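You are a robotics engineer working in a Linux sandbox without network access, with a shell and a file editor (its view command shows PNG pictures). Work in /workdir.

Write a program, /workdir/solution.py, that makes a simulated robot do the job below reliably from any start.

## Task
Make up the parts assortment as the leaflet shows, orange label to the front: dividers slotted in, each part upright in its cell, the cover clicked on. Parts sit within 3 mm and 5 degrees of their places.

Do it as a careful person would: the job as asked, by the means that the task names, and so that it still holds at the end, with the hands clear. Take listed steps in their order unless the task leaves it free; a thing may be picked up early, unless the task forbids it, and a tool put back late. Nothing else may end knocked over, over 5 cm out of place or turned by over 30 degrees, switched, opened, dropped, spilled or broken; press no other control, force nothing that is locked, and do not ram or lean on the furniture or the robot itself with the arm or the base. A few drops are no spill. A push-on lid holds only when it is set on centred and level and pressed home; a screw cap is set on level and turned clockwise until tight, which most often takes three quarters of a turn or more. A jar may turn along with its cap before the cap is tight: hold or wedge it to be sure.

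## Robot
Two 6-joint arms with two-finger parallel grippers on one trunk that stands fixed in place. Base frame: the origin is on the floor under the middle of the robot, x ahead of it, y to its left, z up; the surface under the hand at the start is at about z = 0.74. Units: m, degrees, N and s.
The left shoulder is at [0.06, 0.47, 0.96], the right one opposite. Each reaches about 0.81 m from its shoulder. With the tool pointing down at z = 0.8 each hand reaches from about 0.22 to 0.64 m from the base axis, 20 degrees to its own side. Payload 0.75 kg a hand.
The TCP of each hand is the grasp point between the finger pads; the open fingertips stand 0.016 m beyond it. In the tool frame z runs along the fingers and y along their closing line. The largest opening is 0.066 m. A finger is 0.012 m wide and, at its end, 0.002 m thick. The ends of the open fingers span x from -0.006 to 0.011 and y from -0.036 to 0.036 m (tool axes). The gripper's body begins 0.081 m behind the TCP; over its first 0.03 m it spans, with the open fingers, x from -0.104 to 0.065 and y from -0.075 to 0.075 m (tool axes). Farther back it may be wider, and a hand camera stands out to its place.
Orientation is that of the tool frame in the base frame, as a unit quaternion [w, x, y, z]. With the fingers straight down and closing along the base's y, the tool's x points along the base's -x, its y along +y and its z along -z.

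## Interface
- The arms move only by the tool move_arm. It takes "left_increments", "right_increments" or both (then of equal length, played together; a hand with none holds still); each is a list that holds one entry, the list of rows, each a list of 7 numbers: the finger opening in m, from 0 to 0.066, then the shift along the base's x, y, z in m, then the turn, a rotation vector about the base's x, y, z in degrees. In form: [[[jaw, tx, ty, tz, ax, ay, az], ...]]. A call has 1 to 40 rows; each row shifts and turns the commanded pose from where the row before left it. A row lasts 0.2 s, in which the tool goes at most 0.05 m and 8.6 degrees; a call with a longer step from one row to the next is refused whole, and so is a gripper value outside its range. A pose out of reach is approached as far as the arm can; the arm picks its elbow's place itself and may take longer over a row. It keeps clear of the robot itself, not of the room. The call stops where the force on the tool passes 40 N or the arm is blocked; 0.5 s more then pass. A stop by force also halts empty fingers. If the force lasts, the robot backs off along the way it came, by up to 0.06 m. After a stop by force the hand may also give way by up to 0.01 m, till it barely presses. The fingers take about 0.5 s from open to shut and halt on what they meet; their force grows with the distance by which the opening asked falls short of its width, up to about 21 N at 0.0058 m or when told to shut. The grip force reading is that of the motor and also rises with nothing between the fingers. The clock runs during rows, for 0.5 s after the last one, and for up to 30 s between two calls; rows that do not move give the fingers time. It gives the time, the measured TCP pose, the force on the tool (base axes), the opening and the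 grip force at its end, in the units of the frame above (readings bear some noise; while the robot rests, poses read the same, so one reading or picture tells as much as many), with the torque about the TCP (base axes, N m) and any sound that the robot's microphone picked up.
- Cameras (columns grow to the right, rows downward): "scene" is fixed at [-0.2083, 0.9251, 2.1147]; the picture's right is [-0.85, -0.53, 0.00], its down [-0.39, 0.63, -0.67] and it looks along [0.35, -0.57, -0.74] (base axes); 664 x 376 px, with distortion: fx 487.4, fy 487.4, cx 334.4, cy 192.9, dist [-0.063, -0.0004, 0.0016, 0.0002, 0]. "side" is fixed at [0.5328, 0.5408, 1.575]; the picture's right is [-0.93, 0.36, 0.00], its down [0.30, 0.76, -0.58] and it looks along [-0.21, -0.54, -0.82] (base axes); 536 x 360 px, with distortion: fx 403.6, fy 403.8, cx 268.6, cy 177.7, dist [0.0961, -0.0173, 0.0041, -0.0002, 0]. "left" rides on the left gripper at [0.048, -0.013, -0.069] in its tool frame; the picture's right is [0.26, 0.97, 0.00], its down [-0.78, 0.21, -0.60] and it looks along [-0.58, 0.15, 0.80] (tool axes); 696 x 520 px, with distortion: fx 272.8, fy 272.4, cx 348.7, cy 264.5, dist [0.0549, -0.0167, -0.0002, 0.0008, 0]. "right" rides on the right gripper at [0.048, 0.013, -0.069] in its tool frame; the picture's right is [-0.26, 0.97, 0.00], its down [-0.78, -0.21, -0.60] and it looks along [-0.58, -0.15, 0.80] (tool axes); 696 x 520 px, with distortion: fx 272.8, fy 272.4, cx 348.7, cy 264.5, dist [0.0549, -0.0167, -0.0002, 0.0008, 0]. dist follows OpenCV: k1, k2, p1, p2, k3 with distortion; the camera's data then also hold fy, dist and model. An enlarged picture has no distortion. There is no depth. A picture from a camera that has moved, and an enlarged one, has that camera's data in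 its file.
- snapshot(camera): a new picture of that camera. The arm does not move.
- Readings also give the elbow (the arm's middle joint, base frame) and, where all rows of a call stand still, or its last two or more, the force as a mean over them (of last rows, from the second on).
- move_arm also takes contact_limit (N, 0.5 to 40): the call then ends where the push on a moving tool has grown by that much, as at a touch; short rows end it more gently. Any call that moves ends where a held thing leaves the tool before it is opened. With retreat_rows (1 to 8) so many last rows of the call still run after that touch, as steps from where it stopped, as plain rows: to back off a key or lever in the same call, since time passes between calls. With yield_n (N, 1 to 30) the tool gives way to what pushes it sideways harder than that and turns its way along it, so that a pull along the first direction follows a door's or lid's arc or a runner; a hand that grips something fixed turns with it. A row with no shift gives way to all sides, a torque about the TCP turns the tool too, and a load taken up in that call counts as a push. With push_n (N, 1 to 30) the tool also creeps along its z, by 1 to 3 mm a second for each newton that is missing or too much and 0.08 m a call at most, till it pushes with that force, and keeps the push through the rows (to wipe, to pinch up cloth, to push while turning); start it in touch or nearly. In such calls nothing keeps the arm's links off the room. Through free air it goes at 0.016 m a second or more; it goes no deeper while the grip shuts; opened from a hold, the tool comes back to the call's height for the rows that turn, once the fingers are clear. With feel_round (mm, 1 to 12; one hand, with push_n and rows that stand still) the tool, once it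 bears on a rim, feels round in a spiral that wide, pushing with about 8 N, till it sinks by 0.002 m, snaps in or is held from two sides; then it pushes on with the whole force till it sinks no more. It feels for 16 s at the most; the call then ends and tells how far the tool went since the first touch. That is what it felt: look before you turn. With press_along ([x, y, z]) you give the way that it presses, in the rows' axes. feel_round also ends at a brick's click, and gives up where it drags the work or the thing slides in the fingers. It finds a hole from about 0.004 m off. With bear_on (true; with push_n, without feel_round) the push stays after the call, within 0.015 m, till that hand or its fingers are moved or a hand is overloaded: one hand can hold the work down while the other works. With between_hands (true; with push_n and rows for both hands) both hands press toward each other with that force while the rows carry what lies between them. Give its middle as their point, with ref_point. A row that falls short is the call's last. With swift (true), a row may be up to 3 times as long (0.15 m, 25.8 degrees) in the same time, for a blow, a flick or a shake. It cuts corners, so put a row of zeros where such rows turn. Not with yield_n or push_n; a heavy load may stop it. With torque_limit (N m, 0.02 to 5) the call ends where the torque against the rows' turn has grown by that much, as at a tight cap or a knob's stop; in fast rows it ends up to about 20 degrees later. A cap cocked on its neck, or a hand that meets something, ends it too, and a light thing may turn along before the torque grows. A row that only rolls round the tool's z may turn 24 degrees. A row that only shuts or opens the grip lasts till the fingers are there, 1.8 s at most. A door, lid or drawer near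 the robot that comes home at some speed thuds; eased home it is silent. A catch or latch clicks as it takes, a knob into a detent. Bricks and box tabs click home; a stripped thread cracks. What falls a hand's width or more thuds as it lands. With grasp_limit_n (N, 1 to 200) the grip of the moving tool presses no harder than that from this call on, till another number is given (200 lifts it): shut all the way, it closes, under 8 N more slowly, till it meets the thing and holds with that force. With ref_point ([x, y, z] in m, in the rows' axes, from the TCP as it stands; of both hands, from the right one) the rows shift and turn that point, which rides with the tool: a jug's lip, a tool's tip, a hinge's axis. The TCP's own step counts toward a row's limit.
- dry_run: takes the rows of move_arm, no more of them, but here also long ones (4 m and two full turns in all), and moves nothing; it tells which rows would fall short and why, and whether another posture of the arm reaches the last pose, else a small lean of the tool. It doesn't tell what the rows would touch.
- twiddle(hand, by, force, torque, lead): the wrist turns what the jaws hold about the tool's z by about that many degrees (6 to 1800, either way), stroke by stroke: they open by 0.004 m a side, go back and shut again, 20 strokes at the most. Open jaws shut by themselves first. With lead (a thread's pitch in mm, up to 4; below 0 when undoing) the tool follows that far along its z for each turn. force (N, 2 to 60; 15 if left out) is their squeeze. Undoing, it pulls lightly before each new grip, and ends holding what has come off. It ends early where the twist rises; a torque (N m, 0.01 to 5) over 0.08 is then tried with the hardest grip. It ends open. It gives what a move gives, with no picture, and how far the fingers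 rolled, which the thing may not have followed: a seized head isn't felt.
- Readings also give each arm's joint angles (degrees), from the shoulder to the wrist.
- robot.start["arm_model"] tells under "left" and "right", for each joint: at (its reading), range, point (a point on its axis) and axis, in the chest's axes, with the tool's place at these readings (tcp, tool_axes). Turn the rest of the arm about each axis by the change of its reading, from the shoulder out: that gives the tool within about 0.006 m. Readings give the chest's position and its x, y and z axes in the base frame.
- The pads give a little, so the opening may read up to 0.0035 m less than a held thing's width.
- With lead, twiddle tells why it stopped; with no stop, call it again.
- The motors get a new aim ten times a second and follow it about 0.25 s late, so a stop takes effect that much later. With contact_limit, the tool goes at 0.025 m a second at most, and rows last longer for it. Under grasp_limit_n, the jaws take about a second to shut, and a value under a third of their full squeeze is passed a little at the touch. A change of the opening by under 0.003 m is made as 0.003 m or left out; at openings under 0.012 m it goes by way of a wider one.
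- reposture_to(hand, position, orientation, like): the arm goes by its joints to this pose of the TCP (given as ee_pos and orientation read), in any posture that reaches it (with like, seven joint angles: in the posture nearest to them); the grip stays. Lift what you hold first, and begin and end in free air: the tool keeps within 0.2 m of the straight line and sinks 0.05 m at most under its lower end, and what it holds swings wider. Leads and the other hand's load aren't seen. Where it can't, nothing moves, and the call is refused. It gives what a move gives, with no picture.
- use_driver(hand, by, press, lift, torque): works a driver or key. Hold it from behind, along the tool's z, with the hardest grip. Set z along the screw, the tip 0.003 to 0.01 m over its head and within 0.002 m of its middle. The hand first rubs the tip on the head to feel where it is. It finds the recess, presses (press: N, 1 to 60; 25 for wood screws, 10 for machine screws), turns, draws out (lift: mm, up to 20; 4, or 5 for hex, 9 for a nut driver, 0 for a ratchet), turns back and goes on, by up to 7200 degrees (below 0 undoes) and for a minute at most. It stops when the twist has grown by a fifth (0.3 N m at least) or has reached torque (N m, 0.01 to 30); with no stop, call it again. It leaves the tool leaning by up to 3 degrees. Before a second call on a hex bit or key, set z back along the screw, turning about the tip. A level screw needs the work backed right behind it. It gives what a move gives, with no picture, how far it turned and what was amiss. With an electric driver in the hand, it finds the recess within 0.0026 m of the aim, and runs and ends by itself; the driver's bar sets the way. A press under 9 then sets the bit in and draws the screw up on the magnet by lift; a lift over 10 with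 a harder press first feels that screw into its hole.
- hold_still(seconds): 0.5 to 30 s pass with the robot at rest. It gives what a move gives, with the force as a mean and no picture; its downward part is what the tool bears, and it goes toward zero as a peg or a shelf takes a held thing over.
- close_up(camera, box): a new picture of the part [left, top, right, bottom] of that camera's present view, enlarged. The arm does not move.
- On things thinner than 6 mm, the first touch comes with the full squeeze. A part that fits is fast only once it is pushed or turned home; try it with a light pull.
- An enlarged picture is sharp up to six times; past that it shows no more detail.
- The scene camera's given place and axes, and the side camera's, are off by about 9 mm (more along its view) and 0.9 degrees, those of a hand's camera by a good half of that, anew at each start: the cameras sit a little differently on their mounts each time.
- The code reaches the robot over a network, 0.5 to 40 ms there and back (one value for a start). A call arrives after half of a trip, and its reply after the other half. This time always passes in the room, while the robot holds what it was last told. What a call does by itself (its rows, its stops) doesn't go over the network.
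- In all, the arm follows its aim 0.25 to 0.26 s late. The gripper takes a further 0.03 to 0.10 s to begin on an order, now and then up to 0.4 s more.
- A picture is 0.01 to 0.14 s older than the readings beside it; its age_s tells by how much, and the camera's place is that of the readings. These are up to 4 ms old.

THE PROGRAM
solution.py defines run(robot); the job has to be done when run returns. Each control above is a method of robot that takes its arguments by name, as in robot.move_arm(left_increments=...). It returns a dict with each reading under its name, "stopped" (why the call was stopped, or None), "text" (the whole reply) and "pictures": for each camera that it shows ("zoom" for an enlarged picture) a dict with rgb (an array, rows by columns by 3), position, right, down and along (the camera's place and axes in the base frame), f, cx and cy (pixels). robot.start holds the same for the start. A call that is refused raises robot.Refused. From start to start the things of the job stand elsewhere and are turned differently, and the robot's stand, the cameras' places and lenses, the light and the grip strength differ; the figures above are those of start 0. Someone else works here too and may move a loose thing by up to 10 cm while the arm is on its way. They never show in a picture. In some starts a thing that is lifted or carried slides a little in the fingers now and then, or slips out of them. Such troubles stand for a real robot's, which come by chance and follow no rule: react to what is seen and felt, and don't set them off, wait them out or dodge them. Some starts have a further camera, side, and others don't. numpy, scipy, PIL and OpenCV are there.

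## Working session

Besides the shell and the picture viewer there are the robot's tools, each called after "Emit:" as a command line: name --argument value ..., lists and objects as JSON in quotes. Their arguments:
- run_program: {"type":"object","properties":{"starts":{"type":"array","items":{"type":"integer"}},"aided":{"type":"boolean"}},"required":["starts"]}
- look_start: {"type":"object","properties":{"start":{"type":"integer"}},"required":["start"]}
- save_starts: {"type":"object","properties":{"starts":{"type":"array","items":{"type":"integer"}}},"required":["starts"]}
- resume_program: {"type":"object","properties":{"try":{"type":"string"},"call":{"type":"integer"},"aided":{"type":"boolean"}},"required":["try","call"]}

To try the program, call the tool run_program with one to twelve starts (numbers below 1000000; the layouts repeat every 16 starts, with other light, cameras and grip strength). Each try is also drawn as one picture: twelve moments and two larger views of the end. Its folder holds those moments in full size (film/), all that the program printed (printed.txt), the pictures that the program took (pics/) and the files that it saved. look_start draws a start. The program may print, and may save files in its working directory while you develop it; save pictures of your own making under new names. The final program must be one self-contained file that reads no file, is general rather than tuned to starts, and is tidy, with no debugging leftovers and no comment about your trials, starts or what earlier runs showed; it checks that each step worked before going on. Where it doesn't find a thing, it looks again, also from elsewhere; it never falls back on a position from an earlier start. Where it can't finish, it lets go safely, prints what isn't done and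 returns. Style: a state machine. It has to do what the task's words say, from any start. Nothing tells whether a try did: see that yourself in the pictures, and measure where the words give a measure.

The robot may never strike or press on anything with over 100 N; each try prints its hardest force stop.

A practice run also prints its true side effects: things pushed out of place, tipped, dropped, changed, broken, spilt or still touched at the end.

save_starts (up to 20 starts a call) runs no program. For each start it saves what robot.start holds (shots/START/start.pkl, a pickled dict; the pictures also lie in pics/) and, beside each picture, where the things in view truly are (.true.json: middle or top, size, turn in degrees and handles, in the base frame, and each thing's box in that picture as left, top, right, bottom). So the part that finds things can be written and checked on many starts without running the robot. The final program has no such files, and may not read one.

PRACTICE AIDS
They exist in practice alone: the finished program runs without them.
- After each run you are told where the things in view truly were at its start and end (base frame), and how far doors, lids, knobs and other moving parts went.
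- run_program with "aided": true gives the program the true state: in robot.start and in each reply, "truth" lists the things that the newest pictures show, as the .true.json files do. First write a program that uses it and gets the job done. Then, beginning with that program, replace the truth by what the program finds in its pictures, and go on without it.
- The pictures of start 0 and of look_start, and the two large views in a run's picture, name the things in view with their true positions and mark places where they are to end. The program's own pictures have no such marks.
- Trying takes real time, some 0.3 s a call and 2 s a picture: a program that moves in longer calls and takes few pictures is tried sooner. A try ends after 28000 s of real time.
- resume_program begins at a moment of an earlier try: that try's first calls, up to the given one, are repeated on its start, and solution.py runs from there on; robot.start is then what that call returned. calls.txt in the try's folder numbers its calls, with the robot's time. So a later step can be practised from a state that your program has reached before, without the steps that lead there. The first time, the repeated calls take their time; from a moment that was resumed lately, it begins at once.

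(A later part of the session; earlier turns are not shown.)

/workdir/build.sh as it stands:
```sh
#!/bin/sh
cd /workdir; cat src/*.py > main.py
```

```bash
cd /workdir && cat hook.py sol_hook.py sol_resume.py sub.py brief.sh lg.sh; cat ex5.py
```

```text
"""dev wrapper: logging round main.py"""
import sys; sys.path.insert(0,'/workdir')
import os
import main as M, numpy as np, pickle, cv2, time, traceback, functools, re
np.set_printoptions(precision=2,suppress=True,linewidth=200)
_log=open('log.txt','a'); os.makedirs('dbg',exist_ok=True)
S=dict(n=0,truth={},job=None,t0=time.time(),fit=0)
def L(*a): print(*a,file=_log,flush=True)
K=np.array([1e3,1e3,1e3,57.3,57.3,57.3])
def things(r): t=r.get('truth') or []; return t if isinstance(t,list) else t['things']
class Spy:
    def __init__(s,robot): s._r=robot
    def __getattr__(s,k):
        f=getattr(s._r,k)
        if k in('start','Refused'): return f
        def call(**kw):
            r=f(**kw); S['n']+=1; S['last']=r
            if k in('move_arm',):
                side='left' if 'left_increments' in kw else 'right'; F=np.array(r[side+'_contact_force'])
                snd=[l for l in r['text'].split('\n') if re.search('sound|click|thud|heard|microphone',l)]
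                if r['stopped'] or snd or 'out of reach' in r['text']: L('   !!',S['n'],r['stopped'],snd,'OOR' if 'out of reach' in r['text'] else '',F)
            return r
        return call
def ps(T): return '(%.1f %.1f %.1f y%.1f t%.1f)'%(*(T[:3,3]*1e3-(0,0,740)),M.yaw_of(T),M.tilt_of(T))
def overlay(view,shape,T,others):
    o=M.Outline(view,shape,T,list(others),800); im=view.rgb[:,:,::-1].copy()
    if len(o.points):
        pl,st=o.candidates(4); ok=(st*np.exp(-.5*(pl/1.5)**2)).max(1)
        for p,k in zip(o.pixels,ok): cv2.circle(im,(int(round(p[0]*16)),int(round(p[1]*16))),14,((0,255,0) if k>0.5 else (0,0,255)),-1,cv2.LINE_AA,4)
    return im
def save(job):
    import zlib
    os.makedirs('state',exist_ok=True); robots=[h.robot for h in job.hands]; cal=job.calibration; own=vars(job).pop('find_case',None)
    job.calibration=None
    for h in job.hands: h.robot=None
    try: open('state/%03d.z'%S['n'],'wb').write(zlib.compress(pickle.dumps(job),1))
    finally:
        job.calibration=cal
        for h,r in zip(job.hands,robots): h.robot=r
def restore(robot,path=None):
    import zlib
    def when(p):
        d,n=os.path.dirname(os.path.dirname(p)),int(os.path.basename(p)[:3])
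        return [float(l.split()[1]) for l in open(d+'/calls.txt') if l.split()[0]==str(n)][0]
    path=path or min(['/workdir/runs/%s/state/%03d.z'%(l.split()[0],int(l.split()[1])) for l in open('/workdir/RESUME')],key=lambda p:abs(when(p)-robot.start['time_s']))
    job=pickle.loads(zlib.decompress(open(path,'rb').read())); S['n']=int(os.path.basename(path)[:3]); S['job']=job
    for h in job.hands: h.robot=robot
    job.find_case=job.choose
    return job
def install(verbose=True):
    rx0=M.Hand.relax
    def relax(self):
        T=self.tool; r=rx0(self); L('   relax',S['n'],'moved',(M.twist_between(T,self.tool)*K)[:3]); return r
    M.Hand.relax=relax
    fit0=M.Eyes.fit
    def fit(self,view,thing,guess,doubt,*a,**k):
        f=fit0(self,view,thing,guess,doubt,*a,**k); S['fit']+=1; who=sys._getframe(1).f_code.co_name.replace('fit_round','load')
        if who in('<genexpr>','confirm') and not f.good: return f
        L('   fit',S['n'],who,thing.name,'e%.2f c%.2f v%.2f n%d'%(f.score,f.colour,f.visible,f.points),'OK' if f.good else 'BAD',ps(f.T),'d',M.twist_between(guess,f.T)*K)
        name='dbg/%03d_%s'%(S['n'],thing.name.split()[0]); S['lastfit']=f
        cv2.imwrite(name+'.jpg',np.hstack([overlay(v,f.shape,f.T,f.others) for v in f.views]))
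        if not f.good or os.path.exists('/workdir/SAVEALL'):
            pickle.dump(dict(rgb=view.rgb,f=view.focal[0],fy=view.focal[1],cx=view.centre[0],cy=view.centre[1],position=view.camera[:3,3],right=view.camera[:3,0],down=view.camera[:3,1],along=view.camera[:3,2],tool=view.fingers[1],width=2*(np.abs(view.fingers[0].points[:,1]).min()-0.0002),guess=guess,doubt=doubt,T=f.T,name=thing.name,who=who,world=[(t.name,t.T,t.found,t.base and t.base.name) for t in self.bench.things]),open(name+'.pkl','wb'))
        return f
    M.Eyes.fit=fit
    st0=M.Hand.settle
    def settle(self,goal,good,*a,**k):
        ms=[]
        def g(m): ms.append(m); return good(m)
        r=st0(self,goal,g,*a,**k); L('   settle',S['n'],r,' '.join('[%.1f %.1f %.1f|%.1f]'%tuple((m*K)[[0,1,2,5]]) for m in ms)); return r
    M.Hand.settle=settle
    tr0=M.Hand.trim
    def trim(self,goal,*a,**k):
        S['trim']=(goal,[]); r=tr0(self,goal,*a,**k); L('   trim',S['n'],r,' '.join('[%.1f %.1f %.1f]'%tuple((m*K)[:3]) for m in S.pop('trim')[1]+[M.twist_between(self.tool@self.hold,goal)])); return r
    M.Hand.trim=trim
    ln0=M.Hand.line
    def line(self,*goals,**k):
        if 'trim' in S: S['trim'][1].append(M.twist_between(self.tool@self.hold,S['trim'][0]))
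        r=ln0(self,*goals,**k)
        if k.get('free') is False or r: L('   line',S['n'],r,'miss',M.twist_between(self.tool,goals[-1])*K,'F',self.read('contact_force'),'w',self.width)
        return r
    M.Hand.line=line
    sj0=M.Hand.set_jaw
    def set_jaw(self,o,*a,**k):
        T=self.tool; r=sj0(self,o,*a,**k); L('   jaw',S['n'],'%.1f -> %.1f'%(o*1e3,self.width*1e3),'moved',(M.twist_between(T,self.tool)*K)[:3]); return r
    M.Hand.set_jaw=set_jaw
    so0=M.Job.stands_over
    def stands_over(self,th):
        r=so0(self,th); L('   over %.1f'%(r*1e3),'miss',M.twist_between(self.plan.goal,th.T)*K); return r
    M.Job.stands_over=stands_over
    def wrapstate(name):
        f=getattr(M.Job,name)
        @functools.wraps(f)
        def g(self,*a,**k):
            p=self.plan; S['job']=self; t=(self.bench.todo+[None])[0]
            if name=='choose': save(self)
            if name in('pick','drag','adjust'): L(name.upper(),S['n'],'t%d'%(time.time()-S['t0']),p.thing.name,p.hand.side,'pitch %.0f'%(180-M.tilt_of(p.thing.T@p.grip)),'cost %.1f'%p.cost,ps(p.thing.T),'->',ps(p.goal))
            elif name not in('check_fit','check_part','choose'): L(' '+name,S['n'],'t%d'%(time.time()-S['t0']))
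            r=f(self,*a,**k)
            if name in('check_fit','check_part'): L('  CHECK',t.name,t.seated,(M.twist_between(self.bench.seat(t,t.T),t.T)*K).round(1))
            if name=='calibrate':
                for h in self.hands: L('  cal',h.side,np.degrees(h.errors[:6]),h.errors[6:9]*1e3,h.errors[9:]*K,[round(float(s['score']),2) for s in self.calibration.sightings if s['hand'] is h])
            if name=='read_label': L('  case',ps(self.case.T),'edge',self.bench.edge)
            return r
        setattr(M.Job,name,g)
    for n in [n for n in vars(M.Job) if not n.startswith('_') and n not in('run','go','travel','other','stands_over','hover','missing','holds','let_go','fail','grasp','approach','take_up','take_aim','push_home')]: wrapstate(n)
CELL={'silver':(-55,51),'red':(0,51),'yellow':(55,51),'green':(-55,0),'copper':(0,0),'pink':(55,0),'gold':(-55,-51),'cream':(0,-51),'fluted':(55,-51),'clear':(0,0)}
def verdict(robot):
    ts={}
    for cam in ('scene','left','right'):
        r=robot.snapshot(camera=cam); tt=things(r)
        if len(tt)>len(ts): ts=tt
    if not ts: return
    c=[t for t in ts if 'case' in t['name']][0]; C=M.standing(*c['centre'][:2],c['yaw']); out=['case %s %s'%(c['centre'],c['yaw'])]; worst=0
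    for t in ts:
        k=t['name'].split()[0]; p=M.apply(M.inverse(C),t['centre'])[:2]*1e3
        if k in('grey','divider'): continue
        w=CELL.get(k) or ((0,25.5*np.sign(p[1])) if k=='long' else (27.5*np.sign(p[0]),0)); e=np.linalg.norm(p-w)
        yaw=M.wrap(t['yaw']-c['yaw']-(90 if k=='short' else 0),180) if k in('silver','pink','yellow','gold','clear','long','short') else 0
        z=t['foot_top_z'][0]*1e3-740-(12 if k=='clear' else 4); bad=e>2.9 or abs(yaw)>4 or t['tilt']>3 or abs(z)>1.5; worst+=bad
        out.append('%s%s:%.1f'%('BAD ' if bad else '',k,e)+('/%d/%.0f/t%d'%(yaw,z,t['tilt']) if bad else '')); S.setdefault('err',[]).append((k,*(M.apply(M.inverse(M.standing(0,0,-c['yaw'],0)),np.r_[p-w,0])[:2]).round(1).tolist()))
    L('VERDICT','FAIL' if worst or len(ts)<16 or abs(M.wrap(c['yaw']+90))>10 else 'PASS',len(ts),*out); L('ERR',S['err'])
def run(robot,entry=None):
    install()
    try: (entry or M.run)(Spy(robot))
    except Exception: L(traceback.format_exc()); print('CRASH')
    L('END',S['n'],'calls',S['fit'],'fits %.0fs real %.0fs cpu'%(time.time()-S['t0'],time.process_time()),S['job'] and S['job'].trouble)
    verdict(robot)
import sys; sys.path.insert(0,'/workdir')
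from hook import run
import sys; sys.path.insert(0,'/workdir')
import hook
def run(robot): hook.run(robot,lambda r: hook.restore(r).run())
def sub(f,a,b,n=1):
    f='/workdir/src/'+f if not f.startswith('hook') else '/workdir/'+f
    import glob; f=glob.glob(f+'*')[0]
    s=open(f).read(); assert a in s,(f,a); open(f,'w').write(s.replace(a,b) if n==0 else s.replace(a,b,n))
def between(f,a,b,new):
    import glob; f=glob.glob('/workdir/src/'+f+'*')[0]
    s=open(f).read(); i=s.index(a); j=s.index(b,i) if b else len(s); open(f,'w').write(s[:i]+new+s[j:])
#!/bin/sh
for d in "$@"; do echo "== $d"; grep -E 'PICK|DRAG|CHECK|BAD|!!|lost|withdraw|search|give_up|END|VERDICT|Error|over -?[0-9]|inspect' $d/log.txt | grep -v '<genexpr>' | awk '{if ($1=="fit" && $2==last) next; last=($1=="fit")?$2:""; print}' | sed -E 's/^ *//; s/ divider//; s/measure_load/load/; s/measure //; s/ +/ /g; s/ \(.*\) -> \(.*\)//; s/ t[0-9]+ / /; s/ pitch / p/; s/ cost / c/; s/ miss .*//; s/ d \[.*//; s/ BAD \(.*//; s/ v[01]\.[0-9]+//; s/^PICK ([0-9]+) ([a-z]+)( [a-z]+)* (l|r)[a-z]+ /\nP\1 \2 \4 /; s/^CHECK .* True \[ ?([^ ]+) ([^ ]+) .*/ok \1,\2/; s/^CHECK .* False/NO/; s/^over /o/' | cut -c1-420 | tr '\n' '|' | sed 's/||/| /g'; echo; done
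#!/bin/sh
# lg.sh run pattern-start [n]
sed -n "/$2/,\$p" runs/$1/log.txt | cut -c1-175 | sed 's/^ *//; s/ divider//; s/measure_load/load/; s/measure //; s/<genexpr>/conf/; s/  */ /g; s/ v[01]\.[0-9]*//' | awk '{k=$1 $2 $3; if ($1=="fit" && k==last) next; last=k; print}' | grep -v "${4:-XXXX}" | head -${3:-40}
# ring views of the placed parts
import hook,pickle
from hook import M,L,np
def entry(robot):
    import glob
    job=hook.restore(robot); out=[]
    for h in job.hands:
        for th in job.bench.steps[4:13]:
            base=np.degrees(np.arctan2(*(th.middle-h.chain.shoulder)[1::-1]))
            for dy in (0,90,180,270):
                for pitch in (0,10,20):
                    ax=M.turn(2,0); T=M.pose(M.apply(th.T,(0,0,0.03+0.055)),M.tool_axes(base,pitch)@M.turn(2,dy-(360 if dy>180 else 0)-(15 if dy==180 else 0)))@M.pose(-M.PAD)
                    if h.margin(T)>4: break
                else: continue
                if h is job.hands[1] and dy not in (0,180): continue
                job.go(h,T,0.046); v=h.picture(); z=job.eyes.close_view(h,th,th.T)
                out.append(dict(name=th.name,side=h.side,dy=dy,views=[dict(rgb=w.rgb,f=w.focal[0],fy=w.focal[1],cx=w.centre[0],cy=w.centre[1],position=w.camera[:3,3],right=w.camera[:3,0],down=w.camera[:3,1],along=w.camera[:3,2]) for w in (v,z)],tool=h.tool,width=h.width))
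    pickle.dump(dict(shots=out,world=[(t.name,t.T,t.found,t.base and t.base.name) for t in job.bench.things]),open('ring.pkl','wb'))
def run(robot): hook.run(robot,entry)
```

```bash
cd /workdir; ls runs | tail -5
```

```text
033_start27
033_start30
033_start31
034_start34
034_start36
```

```bash
cd /workdir && sh build.sh && cmp main.py main_v1.py && cp sol_hook.py solution.py && ls SAVEALL 2>/dev/null; df -h /workdir | tail -1
```

```text
/dev/vda        252G  8.8G   73G  11% /
```

Emit:
run_program --starts '[40,41,42,43,44,45,46,47,48,49,50,51]'

```text
start 40: the program ran to its end; ended at 779 s after 541 calls; force stops 0; side effects: none; picture: runs/035_start40/film.png
truly, at the start (base frame, m): grey assortment case middle [0.408, 0.044, 0.752], turned -164.0 degrees; long white divider middle [0.311, -0.247, 0.754], turned -60.0 degrees; long white divider middle [0.339, -0.23, 0.754], turned -60.0 degrees; short orange divider middle [0.368, -0.214, 0.754], turned -60.0 degrees; short orange divider middle [0.397, -0.198, 0.754], turned -60.0 degrees; silver capacitor middle [0.522, 0.373, 0.763], turned -165.0 degrees; red wire spool middle [0.562, 0.084, 0.758], turned -51.0 degrees; yellow transformer middle [0.46, 0.393, 0.759], turned 101.0 degrees; green pilot lamp middle [0.328, 0.466, 0.761], turned 52.0 degrees; copper choke middle [0.601, 0.156, 0.758], turned 102.0 degrees; pink capacitor middle [0.567, 0.238, 0.761], turned 104.0 degrees; gold heat sink middle [0.398, 0.299, 0.757], turned -146.0 degrees; cream rheostat middle [0.605, 0.344, 0.763], turned 144.0 degrees; fluted black knob middle [0.571, -0.012, 0.757], turned 88.0 degrees; clear cover middle [0.542, -0.229, 0.775], turned -84.0 degrees; divider stand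 middle [0.354, -0.222, 0.745], turned -60.0 degrees
truly, at the end (base frame, m): grey assortment case middle [0.34, -0.003, 0.752], turned -90.0 degrees; long white divider middle [0.366, -0.002, 0.754], turned -90.0 degrees; long white divider middle [0.315, -0.002, 0.754], turned -90.0 degrees; short orange divider middle [0.34, -0.03, 0.754], turned 180.0 degrees; short orange divider middle [0.34, 0.025, 0.754], turned 180.0 degrees; silver capacitor middle [0.391, 0.051, 0.767], turned -89.0 degrees; red wire spool middle [0.391, -0.002, 0.762], turned -51.0 degrees; yellow transformer middle [0.391, -0.057, 0.763], turned 90.0 degrees; green pilot lamp middle [0.34, 0.052, 0.765], turned 7.0 degrees; copper choke middle [0.34, -0.002, 0.762], turned 101.0 degrees; pink capacitor middle [0.34, -0.057, 0.765], turned 91.0 degrees; gold heat sink middle [0.289, 0.052, 0.761], turned -90.0 degrees; cream rheostat middle [0.289, -0.002, 0.767], turned 120.0 degrees; fluted black knob middle [0.289, -0.059, 0.761], turned -171.0 degrees; clear cover middle [0.34, -0.003, 0.788], turned -90.0 degrees; divider stand middle [0.352, -0.222, 0.745], turned -61.0 degrees
The assortment is made up.

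start 41: the program ran to its end; ended at 810 s after 573 calls; force stops 0; side effects: none; picture: runs/035_start41/film.png
truly, at the start (base frame, m): grey assortment case middle [0.536, -0.085, 0.752], turned 104.0 degrees; long white divider middle [0.323, -0.349, 0.754], turned -63.0 degrees; long white divider middle [0.353, -0.334, 0.754], turned -63.0 degrees; short orange divider middle [0.382, -0.319, 0.754], turned -63.0 degrees; short orange divider middle [0.412, -0.304, 0.754], turned -63.0 degrees; silver capacitor middle [0.398, 0.136, 0.763], turned -128.0 degrees; red wire spool middle [0.331, 0.163, 0.758], turned -117.0 degrees; yellow transformer middle [0.541, 0.393, 0.759], turned 138.0 degrees; green pilot lamp middle [0.59, 0.236, 0.761], turned -65.0 degrees; copper choke middle [0.594, 0.168, 0.758], turned 55.0 degrees; pink capacitor middle [0.54, 0.07, 0.761], turned 9.0 degrees; gold heat sink middle [0.305, 0.093, 0.757], turned 100.0 degrees; cream rheostat middle [0.468, 0.347, 0.763], turned -23.0 degrees; fluted black knob middle [0.423, 0.226, 0.757], turned 36.0 degrees; clear cover middle [0.562, -0.33, 0.775], turned -89.0 degrees; divider stand middle [0.368, -0.326, 0.745], turned -63.0 degrees
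truly, at the end (base frame, m): grey assortment case middle [0.337, -0.003, 0.752], turned -89.0 degrees; long white divider middle [0.363, -0.003, 0.754], turned -89.0 degrees; long white divider middle [0.312, -0.003, 0.754], turned -89.0 degrees; short orange divider middle [0.337, -0.031, 0.754], turned 1.0 degrees; short orange divider middle [0.337, 0.024, 0.754], turned 1.0 degrees; silver capacitor middle [0.388, 0.054, 0.767], turned -89.0 degrees; red wire spool middle [0.388, -0.003, 0.762], turned -87.0 degrees; yellow transformer middle [0.388, -0.056, 0.763], turned 91.0 degrees; green pilot lamp middle [0.337, 0.053, 0.765], turned -67.0 degrees; copper choke middle [0.338, -0.004, 0.762], turned 57.0 degrees; pink capacitor middle [0.338, -0.058, 0.765], turned -89.0 degrees; gold heat sink middle [0.285, 0.051, 0.761], turned 91.0 degrees; cream rheostat middle [0.285, -0.003, 0.767], turned -38.0 degrees; fluted black knob middle [0.285, -0.059, 0.761], turned 23.0 degrees; clear cover middle [0.337, -0.003, 0.788], turned -89.0 degrees; divider stand middle [0.365, -0.328, 0.745], turned -63.0 degrees
The assortment is made up.

start 42: the program ran to its end; ended at 763 s after 537 calls; force stops 0; side effects: none; picture: runs/035_start42/film.png
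truly, at the start (base frame, m): grey assortment case middle [0.45, -0.103, 0.752], turned -86.0 degrees; long white divider middle [0.32, -0.349, 0.754], turned -73.0 degrees; long white divider middle [0.352, -0.339, 0.754], turned -73.0 degrees; short orange divider middle [0.383, -0.329, 0.754], turned -73.0 degrees; short orange divider middle [0.415, -0.32, 0.754], turned -73.0 degrees; silver capacitor middle [0.486, 0.128, 0.763], turned -64.0 degrees; red wire spool middle [0.311, 0.24, 0.758], turned 133.0 degrees; yellow transformer middle [0.567, 0.036, 0.759], turned -22.0 degrees; green pilot lamp middle [0.444, 0.037, 0.761], turned -52.0 degrees; copper choke middle [0.392, 0.374, 0.758], turned 10.0 degrees; pink capacitor middle [0.418, 0.157, 0.761], turned -98.0 degrees; gold heat sink middle [0.316, 0.02, 0.757], turned -146.0 degrees; cream rheostat middle [0.491, 0.237, 0.763], turned 61.0 degrees; fluted black knob middle [0.621, 0.246, 0.757], turned 24.0 degrees; clear cover middle [0.538, -0.313, 0.775], turned -89.0 degrees; divider stand middle [0.368, -0.334, 0.745], turned -73.0 degrees
truly, at the end (base frame, m): grey assortment case middle [0.342, -0.002, 0.752], turned -89.0 degrees; long white divider middle [0.368, -0.002, 0.754], turned -89.0 degrees; long white divider middle [0.317, -0.003, 0.754], turned -89.0 degrees; short orange divider middle [0.343, -0.03, 0.754], turned -179.0 degrees; short orange divider middle [0.342, 0.025, 0.754], turned -179.0 degrees; silver capacitor middle [0.394, 0.053, 0.767], turned -89.0 degrees; red wire spool middle [0.394, -0.003, 0.762], turned 103.0 degrees; yellow transformer middle [0.393, -0.056, 0.763], turned -90.0 degrees; green pilot lamp middle [0.341, 0.053, 0.765], turned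 -51.0 degrees; copper choke middle [0.343, -0.003, 0.762], turned -16.0 degrees; pink capacitor middle [0.344, -0.058, 0.765], turned -89.0 degrees; gold heat sink middle [0.29, 0.052, 0.761], turned -89.0 degrees; cream rheostat middle [0.291, -0.003, 0.767], turned 51.0 degrees; fluted black knob middle [0.291, -0.057, 0.761], turned 41.0 degrees; clear cover middle [0.342, -0.002, 0.788], turned -89.0 degrees; divider stand middle [0.366, -0.335, 0.745], turned -74.0 degrees
The assortment is made up.

start 43: the program ran to its end; ended at 899 s after 611 calls; force stops 0; side effects: none; picture: runs/035_start43/film.png
truly, at the start (base frame, m): grey assortment case middle [0.475, 0.03, 0.752], turned -90.0 degrees; long white divider middle [0.333, -0.237, 0.754], turned -61.0 degrees; long white divider middle [0.362, -0.221, 0.754], turned -61.0 degrees; short orange divider middle [0.391, -0.206, 0.754], turned -61.0 degrees; short orange divider middle [0.42, -0.19, 0.754], turned -61.0 degrees; silver capacitor middle [0.341, 0.21, 0.763], turned -71.0 degrees; red wire spool middle [0.44, 0.316, 0.758], turned -60.0 degrees; yellow transformer middle [0.384, 0.488, 0.759], turned -16.0 degrees; green pilot lamp middle [0.614, 0.305, 0.761], turned -47.0 degrees; copper choke middle [0.479, 0.197, 0.758], turned -99.0 degrees; pink capacitor middle [0.326, 0.004, 0.761], turned 74.0 degrees; gold heat sink middle [0.455, 0.4, 0.757], turned 19.0 degrees; cream rheostat middle [0.616, 0.141, 0.763], turned 43.0 degrees; fluted black knob middle [0.612, -0.013, 0.757], turned 83.0 degrees; clear cover middle [0.588, -0.25, 0.775], turned -75.0 degrees; divider stand middle [0.376, -0.214, 0.745], turned -61.0 degrees
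truly, at the end (base frame, m): grey assortment case middle [0.342, 0.002, 0.752], turned -90.0 degrees; long white divider middle [0.367, 0.003, 0.754], turned -90.0 degrees; long white divider middle [0.316, 0.002, 0.754], turned -90.0 degrees; short orange divider middle [0.342, -0.025, 0.754], turned -180.0 degrees; short orange divider middle [0.341, 0.03, 0.754], turned -180.0 degrees; silver capacitor middle [0.392, 0.057, 0.767], turned -90.0 degrees; red wire spool middle [0.393, 0.003, 0.762], turned -74.0 degrees; yellow transformer middle [0.392, -0.052, 0.763], turned -90.0 degrees; green pilot lamp middle [0.341, 0.058, 0.765], turned -63.0 degrees; copper choke middle [0.341, 0.003, 0.762], turned 159.0 degrees; pink capacitor middle [0.342, -0.053, 0.765], turned 90.0 degrees; gold heat sink middle [0.289, 0.057, 0.761], turned 90.0 degrees; cream rheostat middle [0.291, 0.003, 0.767], turned -32.0 degrees; fluted black knob middle [0.29, -0.053, 0.761], turned 39.0 degrees; clear cover middle [0.342, 0.002, 0.788], turned -90.0 degrees; divider stand middle [0.375, -0.214, 0.745], turned -62.0 degrees
The assortment is made up.

start 44: the program ran to its end; ended at 779 s after 545 calls; force stops 0; side effects: none; picture: runs/035_start44/film.png
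truly, at the start (base frame, m): grey assortment case middle [0.5, -0.097, 0.752], turned -169.0 degrees; long white divider middle [0.297, -0.305, 0.754], turned -102.0 degrees; long white divider middle [0.329, -0.312, 0.754], turned -102.0 degrees; short orange divider middle [0.362, -0.319, 0.754], turned -102.0 degrees; short orange divider middle [0.394, -0.326, 0.754], turned -102.0 degrees; silver capacitor middle [0.433, 0.092, 0.763], turned -116.0 degrees; red wire spool middle [0.55, 0.05, 0.758], turned -56.0 degrees; yellow transformer middle [0.337, 0.018, 0.759], turned -128.0 degrees; green pilot lamp middle [0.425, 0.159, 0.761], turned 154.0 degrees; copper choke middle [0.301, 0.329, 0.758], turned -123.0 degrees; pink capacitor middle [0.505, 0.152, 0.761], turned -124.0 degrees; gold heat sink middle [0.612, 0.221, 0.757], turned -96.0 degrees; cream rheostat middle [0.656, 0.325, 0.763], turned 134.0 degrees; fluted black knob middle [0.431, 0.283, 0.757], turned 55.0 degrees; clear cover middle [0.576, -0.308, 0.775], turned -88.0 degrees; divider stand middle [0.345, -0.316, 0.745], turned -102.0 degrees
truly, at the end (base frame, m): grey assortment case middle [0.342, -0.052, 0.752], turned -92.0 degrees; long white divider middle [0.368, -0.053, 0.754], turned -91.0 degrees; long white divider middle [0.317, -0.051, 0.754], turned -91.0 degrees; short orange divider middle [0.342, -0.08, 0.754], turned 178.0 degrees; short orange divider middle [0.343, -0.024, 0.754], turned 178.0 degrees; silver capacitor middle [0.394, 0.002, 0.767], turned -91.0 degrees; red wire spool middle [0.393, -0.053, 0.762], turned -58.0 degrees; yellow transformer middle [0.392, -0.108, 0.763], turned 89.0 degrees; green pilot lamp middle [0.343, 0.003, 0.765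], turned -165.0 degrees; copper choke middle [0.342, -0.052, 0.762], turned 131.0 degrees; pink capacitor middle [0.34, -0.107, 0.765], turned -92.0 degrees; gold heat sink middle [0.291, 0.004, 0.761], turned -92.0 degrees; cream rheostat middle [0.29, -0.05, 0.767], turned 101.0 degrees; fluted black knob middle [0.289, -0.105, 0.761], turned -21.0 degrees; clear cover middle [0.342, -0.052, 0.788], turned -92.0 degrees; divider stand middle [0.346, -0.316, 0.745], turned -102.0 degrees
The assortment is made up.

start 45: the program ran to its end; ended at 302 s after 202 calls; force stops 0; side effects: none; picture: runs/035_start45/film.png
truly, at the start (base frame, m): grey assortment case middle [0.43, -0.055, 0.752], turned -136.0 degrees; long white divider middle [0.309, -0.276, 0.754], turned -102.0 degrees; long white divider middle [0.341, -0.283, 0.754], turned -102.0 degrees; short orange divider middle [0.373, -0.289, 0.754], turned -102.0 degrees; short orange divider middle [0.406, -0.296, 0.754], turned -102.0 degrees; silver capacitor middle [0.401, 0.336, 0.763], turned 60.0 degrees; red wire spool middle [0.533, 0.118, 0.758], turned 69.0 degrees; yellow transformer middle [0.614, 0.0, 0.759], turned -157.0 degrees; green pilot lamp middle [0.403, 0.201, 0.761], turned 46.0 degrees; copper choke middle [0.351, 0.265, 0.758], turned -80.0 degrees; pink capacitor middle [0.543, 0.219, 0.761], turned 164.0 degrees; gold heat sink middle [0.421, 0.108, 0.757], turned 122.0 degrees; cream rheostat middle [0.503, 0.294, 0.763], turned -52.0 degrees; fluted black knob middle [0.612, 0.125, 0.757], turned 161.0 degrees; clear cover middle [0.543, -0.35, 0.775], turned -1.0 degrees; divider stand middle [0.357, -0.286, 0.745], turned -102.0 degrees
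truly, at the end (base frame, m): grey assortment case middle [0.343, -0.032, 0.752], turned -91.0 degrees; long white divider middle [0.369, -0.033, 0.754], turned -91.0 degrees; long white divider middle [0.318, -0.032, 0.754], turned -91.0 degrees; short orange divider middle [0.343, -0.059, 0.754], turned 179.0 degrees; short orange divider middle [0.343, -0.004, 0.754], turned 179.0 degrees; silver capacitor middle [0.401, 0.336, 0.763], turned 60.0 degrees; red wire spool middle [0.533, 0.118, 0.758], turned 69.0 degrees; yellow transformer middle [0.614, 0.0, 0.759], turned -157.0 degrees; green pilot lamp middle [0.403, 0.201, 0.761], turned 46.0 degrees; copper choke middle [0.351, 0.265, 0.758], turned -80.0 degrees; pink capacitor middle [0.543, 0.219, 0.761], turned 164.0 degrees; gold heat sink middle [0.421, 0.108, 0.757], turned 122.0 degrees; cream rheostat middle [0.503, 0.294, 0.763], turned -52.0 degrees; fluted black knob middle [0.612, 0.125, 0.757], turned 161.0 degrees; clear cover middle [0.543, -0.35, 0.775], turned -1.0 degrees; divider stand middle [0.355, -0.286, 0.745], turned -103.0 degrees
Stopped because the yellow transformer can't be reached.
Not done: yellow transformer, red spool, silver capacitor, pink capacitor, copper choke, green lamp, gold heat sink, cream rheostat, black knob, cover

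start 46: the program ran to its end; ended at 211 s after 123 calls; force stops 0; side effects: none; picture: runs/035_start46/film.png
truly, at the start (base frame, m): grey assortment case middle [0.471, 0.081, 0.752], turned 180.0 degrees; long white divider middle [0.324, -0.195, 0.754], turned -95.0 degrees; long white divider middle [0.356, -0.198, 0.754], turned -95.0 degrees; short orange divider middle [0.389, -0.201, 0.754], turned -95.0 degrees; short orange divider middle [0.422, -0.204, 0.754], turned -95.0 degrees; silver capacitor middle [0.64, 0.194, 0.763], turned -82.0 degrees; red wire spool middle [0.298, 0.261, 0.758], turned 14.0 degrees; yellow transformer middle [0.524, -0.069, 0.759], turned 20.0 degrees; green pilot lamp middle [0.62, -0.072, 0.761], turned 111.0 degrees; copper choke middle [0.392, -0.078, 0.758], turned 140.0 degrees; pink capacitor middle [0.52, 0.413, 0.761], turned -106.0 degrees; gold heat sink middle [0.404, 0.3, 0.757], turned -28.0 degrees; cream rheostat middle [0.674, 0.317, 0.763], turned 168.0 degrees; fluted black knob middle [0.536, 0.225, 0.757], turned 25.0 degrees; clear cover middle [0.575, -0.218, 0.775], turned -88.0 degrees; divider stand middle [0.373, -0.199, 0.745], turned -95.0 degrees
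truly, at the end (base frame, m): grey assortment case middle [0.471, 0.081, 0.752], turned 180.0 degrees; long white divider middle [0.324, -0.195, 0.754], turned -95.0 degrees; long white divider middle [0.356, -0.198, 0.754], turned -95.0 degrees; short orange divider middle [0.389, -0.201, 0.754], turned -95.0 degrees; short orange divider middle [0.422, -0.204, 0.754], turned -95.0 degrees; silver capacitor middle [0.64, 0.194, 0.763], turned -82.0 degrees; red wire spool middle [0.298, 0.261, 0.758], turned 14.0 degrees; yellow transformer middle [0.524, -0.069, 0.759], turned 20.0 degrees; green pilot lamp middle [0.62, -0.072, 0.761], turned 111.0 degrees; copper choke middle [0.433, -0.073, 0.757], turned 87.0 degrees; pink capacitor middle [0.52, 0.413, 0.761], turned -106.0 degrees; gold heat sink middle [0.404, 0.3, 0.757], turned -28.0 degrees; cream rheostat middle [0.674, 0.317, 0.763], turned 168.0 degrees; fluted black knob middle [0.536, 0.225, 0.757], turned 25.0 degrees; clear cover middle [0.575, -0.218, 0.775], turned -88.0 degrees; divider stand middle [0.373, -0.199, 0.745], turned -95.0 degrees
Stopped because not found: copper choke.
Not done: white divider, white divider, orange divider, orange divider, yellow transformer, red spool, silver capacitor, pink capacitor, copper choke, green lamp, gold heat sink, cream rheostat, black knob, cover

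start 47: the program ran to its end; ended at 938 s after 642 calls; force stops 0; side effects: none; picture: runs/035_start47/film.png
truly, at the start (base frame, m): grey assortment case middle [0.448, -0.135, 0.752], turned -170.0 degrees; long white divider middle [0.332, -0.419, 0.754], turned -76.0 degrees; long white divider middle [0.364, -0.411, 0.754], turned -76.0 degrees; short orange divider middle [0.396, -0.403, 0.754], turned -76.0 degrees; short orange divider middle [0.428, -0.395, 0.754], turned -76.0 degrees; silver capacitor middle [0.513, 0.249, 0.763], turned -102.0 degrees; red wire spool middle [0.625, 0.268, 0.758], turned 103.0 degrees; yellow transformer middle [0.632, 0.034, 0.759], turned 82.0 degrees; green pilot lamp middle [0.699, 0.172, 0.761], turned -13.0 degrees; copper choke middle [0.634, -0.133, 0.758], turned 102.0 degrees; pink capacitor middle [0.586, 0.095, 0.761], turned -21.0 degrees; gold heat sink middle [0.389, 0.124, 0.757], turned 83.0 degrees; cream rheostat middle [0.528, 0.008, 0.763], turned -113.0 degrees; fluted black knob middle [0.309, 0.034, 0.757], turned 18.0 degrees; clear cover middle [0.581, -0.384, 0.775], turned -81.0 degrees; divider stand middle [0.38, -0.407, 0.745], turned -76.0 degrees
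truly, at the end (base frame, m): grey assortment case middle [0.343, -0.021, 0.752], turned -92.0 degrees; long white divider middle [0.369, -0.022, 0.754], turned -92.0 degrees; long white divider middle [0.318, -0.021, 0.754], turned 88.0 degrees; short orange divider middle [0.343, -0.048, 0.754], turned -2.0 degrees; short orange divider middle [0.344, 0.006, 0.754], turned -2.0 degrees; silver capacitor middle [0.396, 0.033, 0.767], turned -92.0 degrees; red wire spool middle [0.394, -0.022, 0.762], turned 80.0 degrees; yellow transformer middle [0.392, -0.076, 0.763], turned -92.0 degrees; green pilot lamp middle [0.344, 0.034, 0.765], turned -2.0 degrees; copper choke middle [0.344, -0.022, 0.762], turned 65.0 degrees; pink capacitor middle [0.341, -0.076, 0.765], turned -91.0 degrees; gold heat sink middle [0.295, 0.036, 0.761], turned 87.0 degrees; cream rheostat middle [0.291, -0.02, 0.767], turned -56.0 degrees; fluted black knob middle [0.29, -0.075, 0.761], turned 49.0 degrees; clear cover middle [0.343, -0.021, 0.788], turned 88.0 degrees; divider stand middle [0.375, -0.408, 0.745], turned -77.0 degrees
The assortment is made up.

start 48: the program ran to its end; ended at 844 s after 567 calls; force stops 0; side effects: none; picture: runs/035_start48/film.png
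truly, at the start (base frame, m): grey assortment case middle [0.47, -0.014, 0.752], turned -99.0 degrees; long white divider middle [0.288, -0.311, 0.754], turned -78.0 degrees; long white divider middle [0.32, -0.305, 0.754], turned -78.0 degrees; short orange divider middle [0.352, -0.298, 0.754], turned -78.0 degrees; short orange divider middle [0.385, -0.291, 0.754], turned -78.0 degrees; silver capacitor middle [0.556, 0.236, 0.763], turned -10.0 degrees; red wire spool middle [0.304, 0.201, 0.758], turned -180.0 degrees; yellow transformer middle [0.317, -0.09, 0.759], turned 137.0 degrees; green pilot lamp middle [0.659, 0.236, 0.761], turned -3.0 degrees; copper choke middle [0.336, -0.175, 0.758], turned -39.0 degrees; pink capacitor middle [0.456, 0.278, 0.761], turned 85.0 degrees; gold heat sink middle [0.387, 0.205, 0.757], turned 107.0 degrees; cream rheostat middle [0.617, -0.088, 0.763], turned -10.0 degrees; fluted black knob middle [0.385, 0.133, 0.757], turned 127.0 degrees; clear cover middle [0.559, -0.349, 0.775], turned -92.0 degrees; divider stand middle [0.336, -0.301, 0.745], turned -78.0 degrees
truly, at the end (base frame, m): grey assortment case middle [0.346, -0.009, 0.752], turned -92.0 degrees; long white divider middle [0.372, -0.01, 0.754], turned -92.0 degrees; long white divider middle [0.321, -0.008, 0.754], turned -92.0 degrees; short orange divider middle [0.346, -0.036, 0.754], turned 178.0 degrees; short orange divider middle [0.348, 0.019, 0.754], turned 178.0 degrees; silver capacitor middle [0.399, 0.045, 0.767], turned -92.0 degrees; red wire spool middle [0.398, -0.01, 0.762], turned -135.0 degrees; yellow transformer middle [0.394, -0.066, 0.763], turned 88.0 degrees; green pilot lamp middle [0.349, 0.046, 0.765], turned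 55.0 degrees; copper choke middle [0.346, -0.009, 0.762], turned -40.0 degrees; pink capacitor middle [0.345, -0.063, 0.765], turned 88.0 degrees; gold heat sink middle [0.297, 0.048, 0.761], turned 88.0 degrees; cream rheostat middle [0.296, -0.006, 0.767], turned -39.0 degrees; fluted black knob middle [0.293, -0.062, 0.761], turned 133.0 degrees; clear cover middle [0.346, -0.009, 0.788], turned -92.0 degrees; divider stand middle [0.331, -0.302, 0.745], turned -79.0 degrees
The assortment is made up.

start 49: the program ran to its end; ended at 849 s after 603 calls; force stops 0; side effects: none; picture: runs/035_start49/film.png
truly, at the start (base frame, m): grey assortment case middle [0.467, -0.037, 0.752], turned 1.0 degrees; long white divider middle [0.296, -0.283, 0.754], turned -81.0 degrees; long white divider middle [0.328, -0.278, 0.754], turned -81.0 degrees; short orange divider middle [0.361, -0.273, 0.754], turned -81.0 degrees; short orange divider middle [0.393, -0.268, 0.754], turned -81.0 degrees; silver capacitor middle [0.348, 0.256, 0.763], turned 11.0 degrees; red wire spool middle [0.605, 0.111, 0.758], turned -112.0 degrees; yellow transformer middle [0.328, -0.106, 0.759], turned 63.0 degrees; green pilot lamp middle [0.367, 0.378, 0.761], turned -42.0 degrees; copper choke middle [0.629, -0.085, 0.758], turned -45.0 degrees; pink capacitor middle [0.306, -0.007, 0.761], turned 107.0 degrees; gold heat sink middle [0.477, 0.287, 0.757], turned 28.0 degrees; cream rheostat middle [0.561, 0.226, 0.763], turned 34.0 degrees; fluted black knob middle [0.416, 0.09, 0.757], turned 96.0 degrees; clear cover middle [0.557, -0.284, 0.775], turned -95.0 degrees; divider stand middle [0.345, -0.276, 0.745], turned -81.0 degrees
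truly, at the end (base frame, m): grey assortment case middle [0.344, -0.001, 0.752], turned -89.0 degrees; long white divider middle [0.37, -0.001, 0.754], turned -89.0 degrees; long white divider middle [0.319, -0.002, 0.754], turned -89.0 degrees; short orange divider middle [0.345, -0.029, 0.754], turned -179.0 degrees; short orange divider middle [0.344, 0.026, 0.754], turned -179.0 degrees; silver capacitor middle [0.394, 0.056, 0.767], turned -88.0 degrees; red wire spool middle [0.395, 0.0, 0.762], turned -112.0 degrees; yellow transformer middle [0.396, -0.054, 0.763], turned -88.0 degrees; green pilot lamp middle [0.342, 0.054, 0.765], turned -70.0 degrees; copper choke middle [0.344, -0.002, 0.762], turned -56.0 degrees; pink capacitor middle [0.345, -0.056, 0.765], turned 91.0 degrees; gold heat sink middle [0.291, 0.052, 0.761], turned 91.0 degrees; cream rheostat middle [0.294, -0.002, 0.767], turned -81.0 degrees; fluted black knob middle [0.293, -0.057, 0.761], turned 112.0 degrees; clear cover middle [0.344, -0.001, 0.788], turned -89.0 degrees; divider stand middle [0.339, -0.277, 0.745], turned -82.0 degrees
The assortment is made up.

start 50: the program ran to its end; ended at 762 s after 528 calls; force stops 0; side effects: none; picture: runs/035_start50/film.png
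truly, at the start (base frame, m): grey assortment case middle [0.361, -0.029, 0.752], turned 115.0 degrees; long white divider middle [0.269, -0.294, 0.754], turned -95.0 degrees; long white divider middle [0.302, -0.297, 0.754], turned -95.0 degrees; short orange divider middle [0.334, -0.299, 0.754], turned -95.0 degrees; short orange divider middle [0.367, -0.302, 0.754], turned -95.0 degrees; silver capacitor middle [0.48, 0.301, 0.763], turned 156.0 degrees; red wire spool middle [0.572, -0.033, 0.758], turned 74.0 degrees; yellow transformer middle [0.267, 0.154, 0.759], turned -143.0 degrees; green pilot lamp middle [0.625, 0.244, 0.761], turned -10.0 degrees; copper choke middle [0.457, 0.147, 0.758], turned -130.0 degrees; pink capacitor middle [0.503, 0.229, 0.761], turned 27.0 degrees; gold heat sink middle [0.359, 0.156, 0.757], turned -141.0 degrees; cream rheostat middle [0.256, 0.297, 0.763], turned -168.0 degrees; fluted black knob middle [0.642, 0.345, 0.757], turned 173.0 degrees; clear cover middle [0.489, -0.306, 0.775], turned -85.0 degrees; divider stand middle [0.318, -0.298, 0.745], turned -95.0 degrees
truly, at the end (base frame, m): grey assortment case middle [0.337, -0.003, 0.752], turned -89.0 degrees; long white divider middle [0.362, -0.002, 0.754], turned -89.0 degrees; long white divider middle [0.311, -0.003, 0.754], turned -89.0 degrees; short orange divider middle [0.337, -0.031, 0.754], turned -179.0 degrees; short orange divider middle [0.336, 0.025, 0.754], turned -179.0 degrees; silver capacitor middle [0.387, 0.054, 0.767], turned 89.0 degrees; red wire spool middle [0.387, -0.002, 0.762], turned 11.0 degrees; yellow transformer middle [0.388, -0.058, 0.763], turned -88.0 degrees; green pilot lamp middle [0.336, 0.052, 0.765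], turned -27.0 degrees; copper choke middle [0.337, -0.003, 0.762], turned -126.0 degrees; pink capacitor middle [0.337, -0.058, 0.765], turned 91.0 degrees; gold heat sink middle [0.284, 0.052, 0.761], turned -89.0 degrees; cream rheostat middle [0.284, -0.004, 0.767], turned -47.0 degrees; fluted black knob middle [0.286, -0.059, 0.761], turned 174.0 degrees; clear cover middle [0.337, -0.003, 0.788], turned -89.0 degrees; divider stand middle [0.312, -0.298, 0.745], turned -95.0 degrees
The assortment is made up.

start 51: the program ran to its end; ended at 731 s after 507 calls; force stops 0; side effects: none; picture: runs/035_start51/film.png
truly, at the start (base frame, m): grey assortment case middle [0.421, -0.034, 0.752], turned -95.0 degrees; long white divider middle [0.29, -0.276, 0.754], turned -76.0 degrees; long white divider middle [0.322, -0.268, 0.754], turned -76.0 degrees; short orange divider middle [0.354, -0.26, 0.754], turned -76.0 degrees; short orange divider middle [0.386, -0.252, 0.754], turned -76.0 degrees; silver capacitor middle [0.381, 0.392, 0.763], turned 3.0 degrees; red wire spool middle [0.578, -0.032, 0.758], turned -172.0 degrees; yellow transformer middle [0.488, 0.132, 0.759], turned 91.0 degrees; green pilot lamp middle [0.328, 0.25, 0.761], turned 145.0 degrees; copper choke middle [0.513, 0.206, 0.758], turned 143.0 degrees; pink capacitor middle [0.596, 0.299, 0.761], turned 21.0 degrees; gold heat sink middle [0.243, 0.169, 0.757], turned -65.0 degrees; cream rheostat middle [0.349, 0.131, 0.763], turned -31.0 degrees; fluted black knob middle [0.588, 0.101, 0.757], turned -110.0 degrees; clear cover middle [0.531, -0.252, 0.775], turned -96.0 degrees; divider stand middle [0.338, -0.264, 0.745], turned -76.0 degrees
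truly, at the end (base frame, m): grey assortment case middle [0.34, -0.001, 0.752], turned -90.0 degrees; long white divider middle [0.366, -0.001, 0.754], turned -90.0 degrees; long white divider middle [0.315, -0.001, 0.754], turned -90.0 degrees; short orange divider middle [0.34, -0.029, 0.754], turned 180.0 degrees; short orange divider middle [0.34, 0.026, 0.754], turned -180.0 degrees; silver capacitor middle [0.391, 0.055, 0.767], turned -90.0 degrees; red wire spool middle [0.391, -0.002, 0.762], turned -95.0 degrees; yellow transformer middle [0.391, -0.056, 0.763], turned 90.0 degrees; green pilot lamp middle [0.34, 0.054, 0.765], turned -171.0 degrees; copper choke middle [0.34, -0.001, 0.762], turned 142.0 degrees; pink capacitor middle [0.34, -0.056, 0.765], turned 89.0 degrees; gold heat sink middle [0.288, 0.053, 0.761], turned 90.0 degrees; cream rheostat middle [0.29, -0.001, 0.767], turned -110.0 degrees; fluted black knob middle [0.29, -0.055, 0.761], turned 146.0 degrees; clear cover middle [0.34, -0.001, 0.788], turned -90.0 degrees; divider stand middle [0.337, -0.264, 0.745], turned -76.0 degrees
The assortment is made up.
```

```bash
cd /workdir; ls runs/035_start45; sh brief.sh runs/035_start45 runs/035_start46; sh lg.sh 035_start46 'PICK' 30
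```

```text
calls.txt
dbg
film
film.png
log.txt
pics
printed.txt
solution.py
state
== runs/035_start45
search 51 t95|DRAG 64 case right p0 c-7.7| P79 white r p0 c1.7|o14.2|ok 0.,0.| P105 white r p0 c1.7|o21.8|o11.4|ok 0.,0.| P144 orange r p0 c1.8|o12.9|ok 0.,0.| P172 orange r p1 c1.8|o11.0|ok 0.,0.|give_up 197 t344|END 199 calls 102 fits 351s real 37s cpu the yellow transformer can't be reached|
== runs/035_start46
search 52 t93| P65 copper l p21 c1.4|!! 80 stopped in row 5 (left hand): the held thing left the tool; the commanded pose is now the measured one [] [-6.9 8.5 -0.4]|lost 80 t140|search 83 t142|give_up 118 t200|END 120 calls 42 fits 204s real 22s cpu not found: copper choke|
PICK 65 t120 copper choke left pitch 21 cost 1.4 (395.8 -77.8 -0.1 y-1.6 t0.5) -> (432.0 400.0 0.0 y105.0 t0.0)
fit 68 copper choke e0.91 c0.76 n398 OK (397.2 -79.3 0.0 y-1.6 t0.2) d [ 1.4 -1.47 0. 0.16 -0.16 0. ]
fit 70 copper choke e0.88 c0.72 n466 OK (397.2 -79.8 1.1 y-1.6 t0.3) d [ 0.08 -0.58 1.11 0.18 -0.2 0. ]
settle 74 False [0.6 -2.4 4.7|-0.2] [-0.9 0.6 2.0|0.2] [-0.8 0.2 1.8|-0.1] [1.2 -1.4 4.2|-0.2] [-0.1 -2.3 3.8|0.1]
jaw 75 0.0 -> 32.6 moved [-1.1 -0.29 0.17]
settle 78 True [0.0 0.0 35.0|0.0] [0.7 -1.5 6.7|0.1] [1.3 -1.9 4.3|0.0] [-0.3 0.2 1.4|0.0]
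fit 79 load copper choke e0.81 c0.61 n465 OK (397.2 -78.8 34.1 y-1.3 t0.5) d [-0.32 1.21 -0.53 0.16 0.39 0.32]
carry 79 t139
!! 80 stopped in row 5 (left hand): the held thing left the tool; the commanded pose is now the measured one [] [-6.9 8.5 -0.4]
line 80 stopped in row 5 (left hand): the held thing left the tool; the commanded pose is now the measured one miss [-10.87 412.05 -44.17 -0.23 -2.48 90.07] F [-6.9, 8.5
lost 80 t140
relax 81 moved [ 4.04 -5.48 13.16]
jaw 82 66.0 -> 65.6 moved [ 0.02 -0.27 2.49]
search 83 t142
give_up 118 t200
END 120 calls 42 fits 204s real 22s cpu not found: copper choke
```

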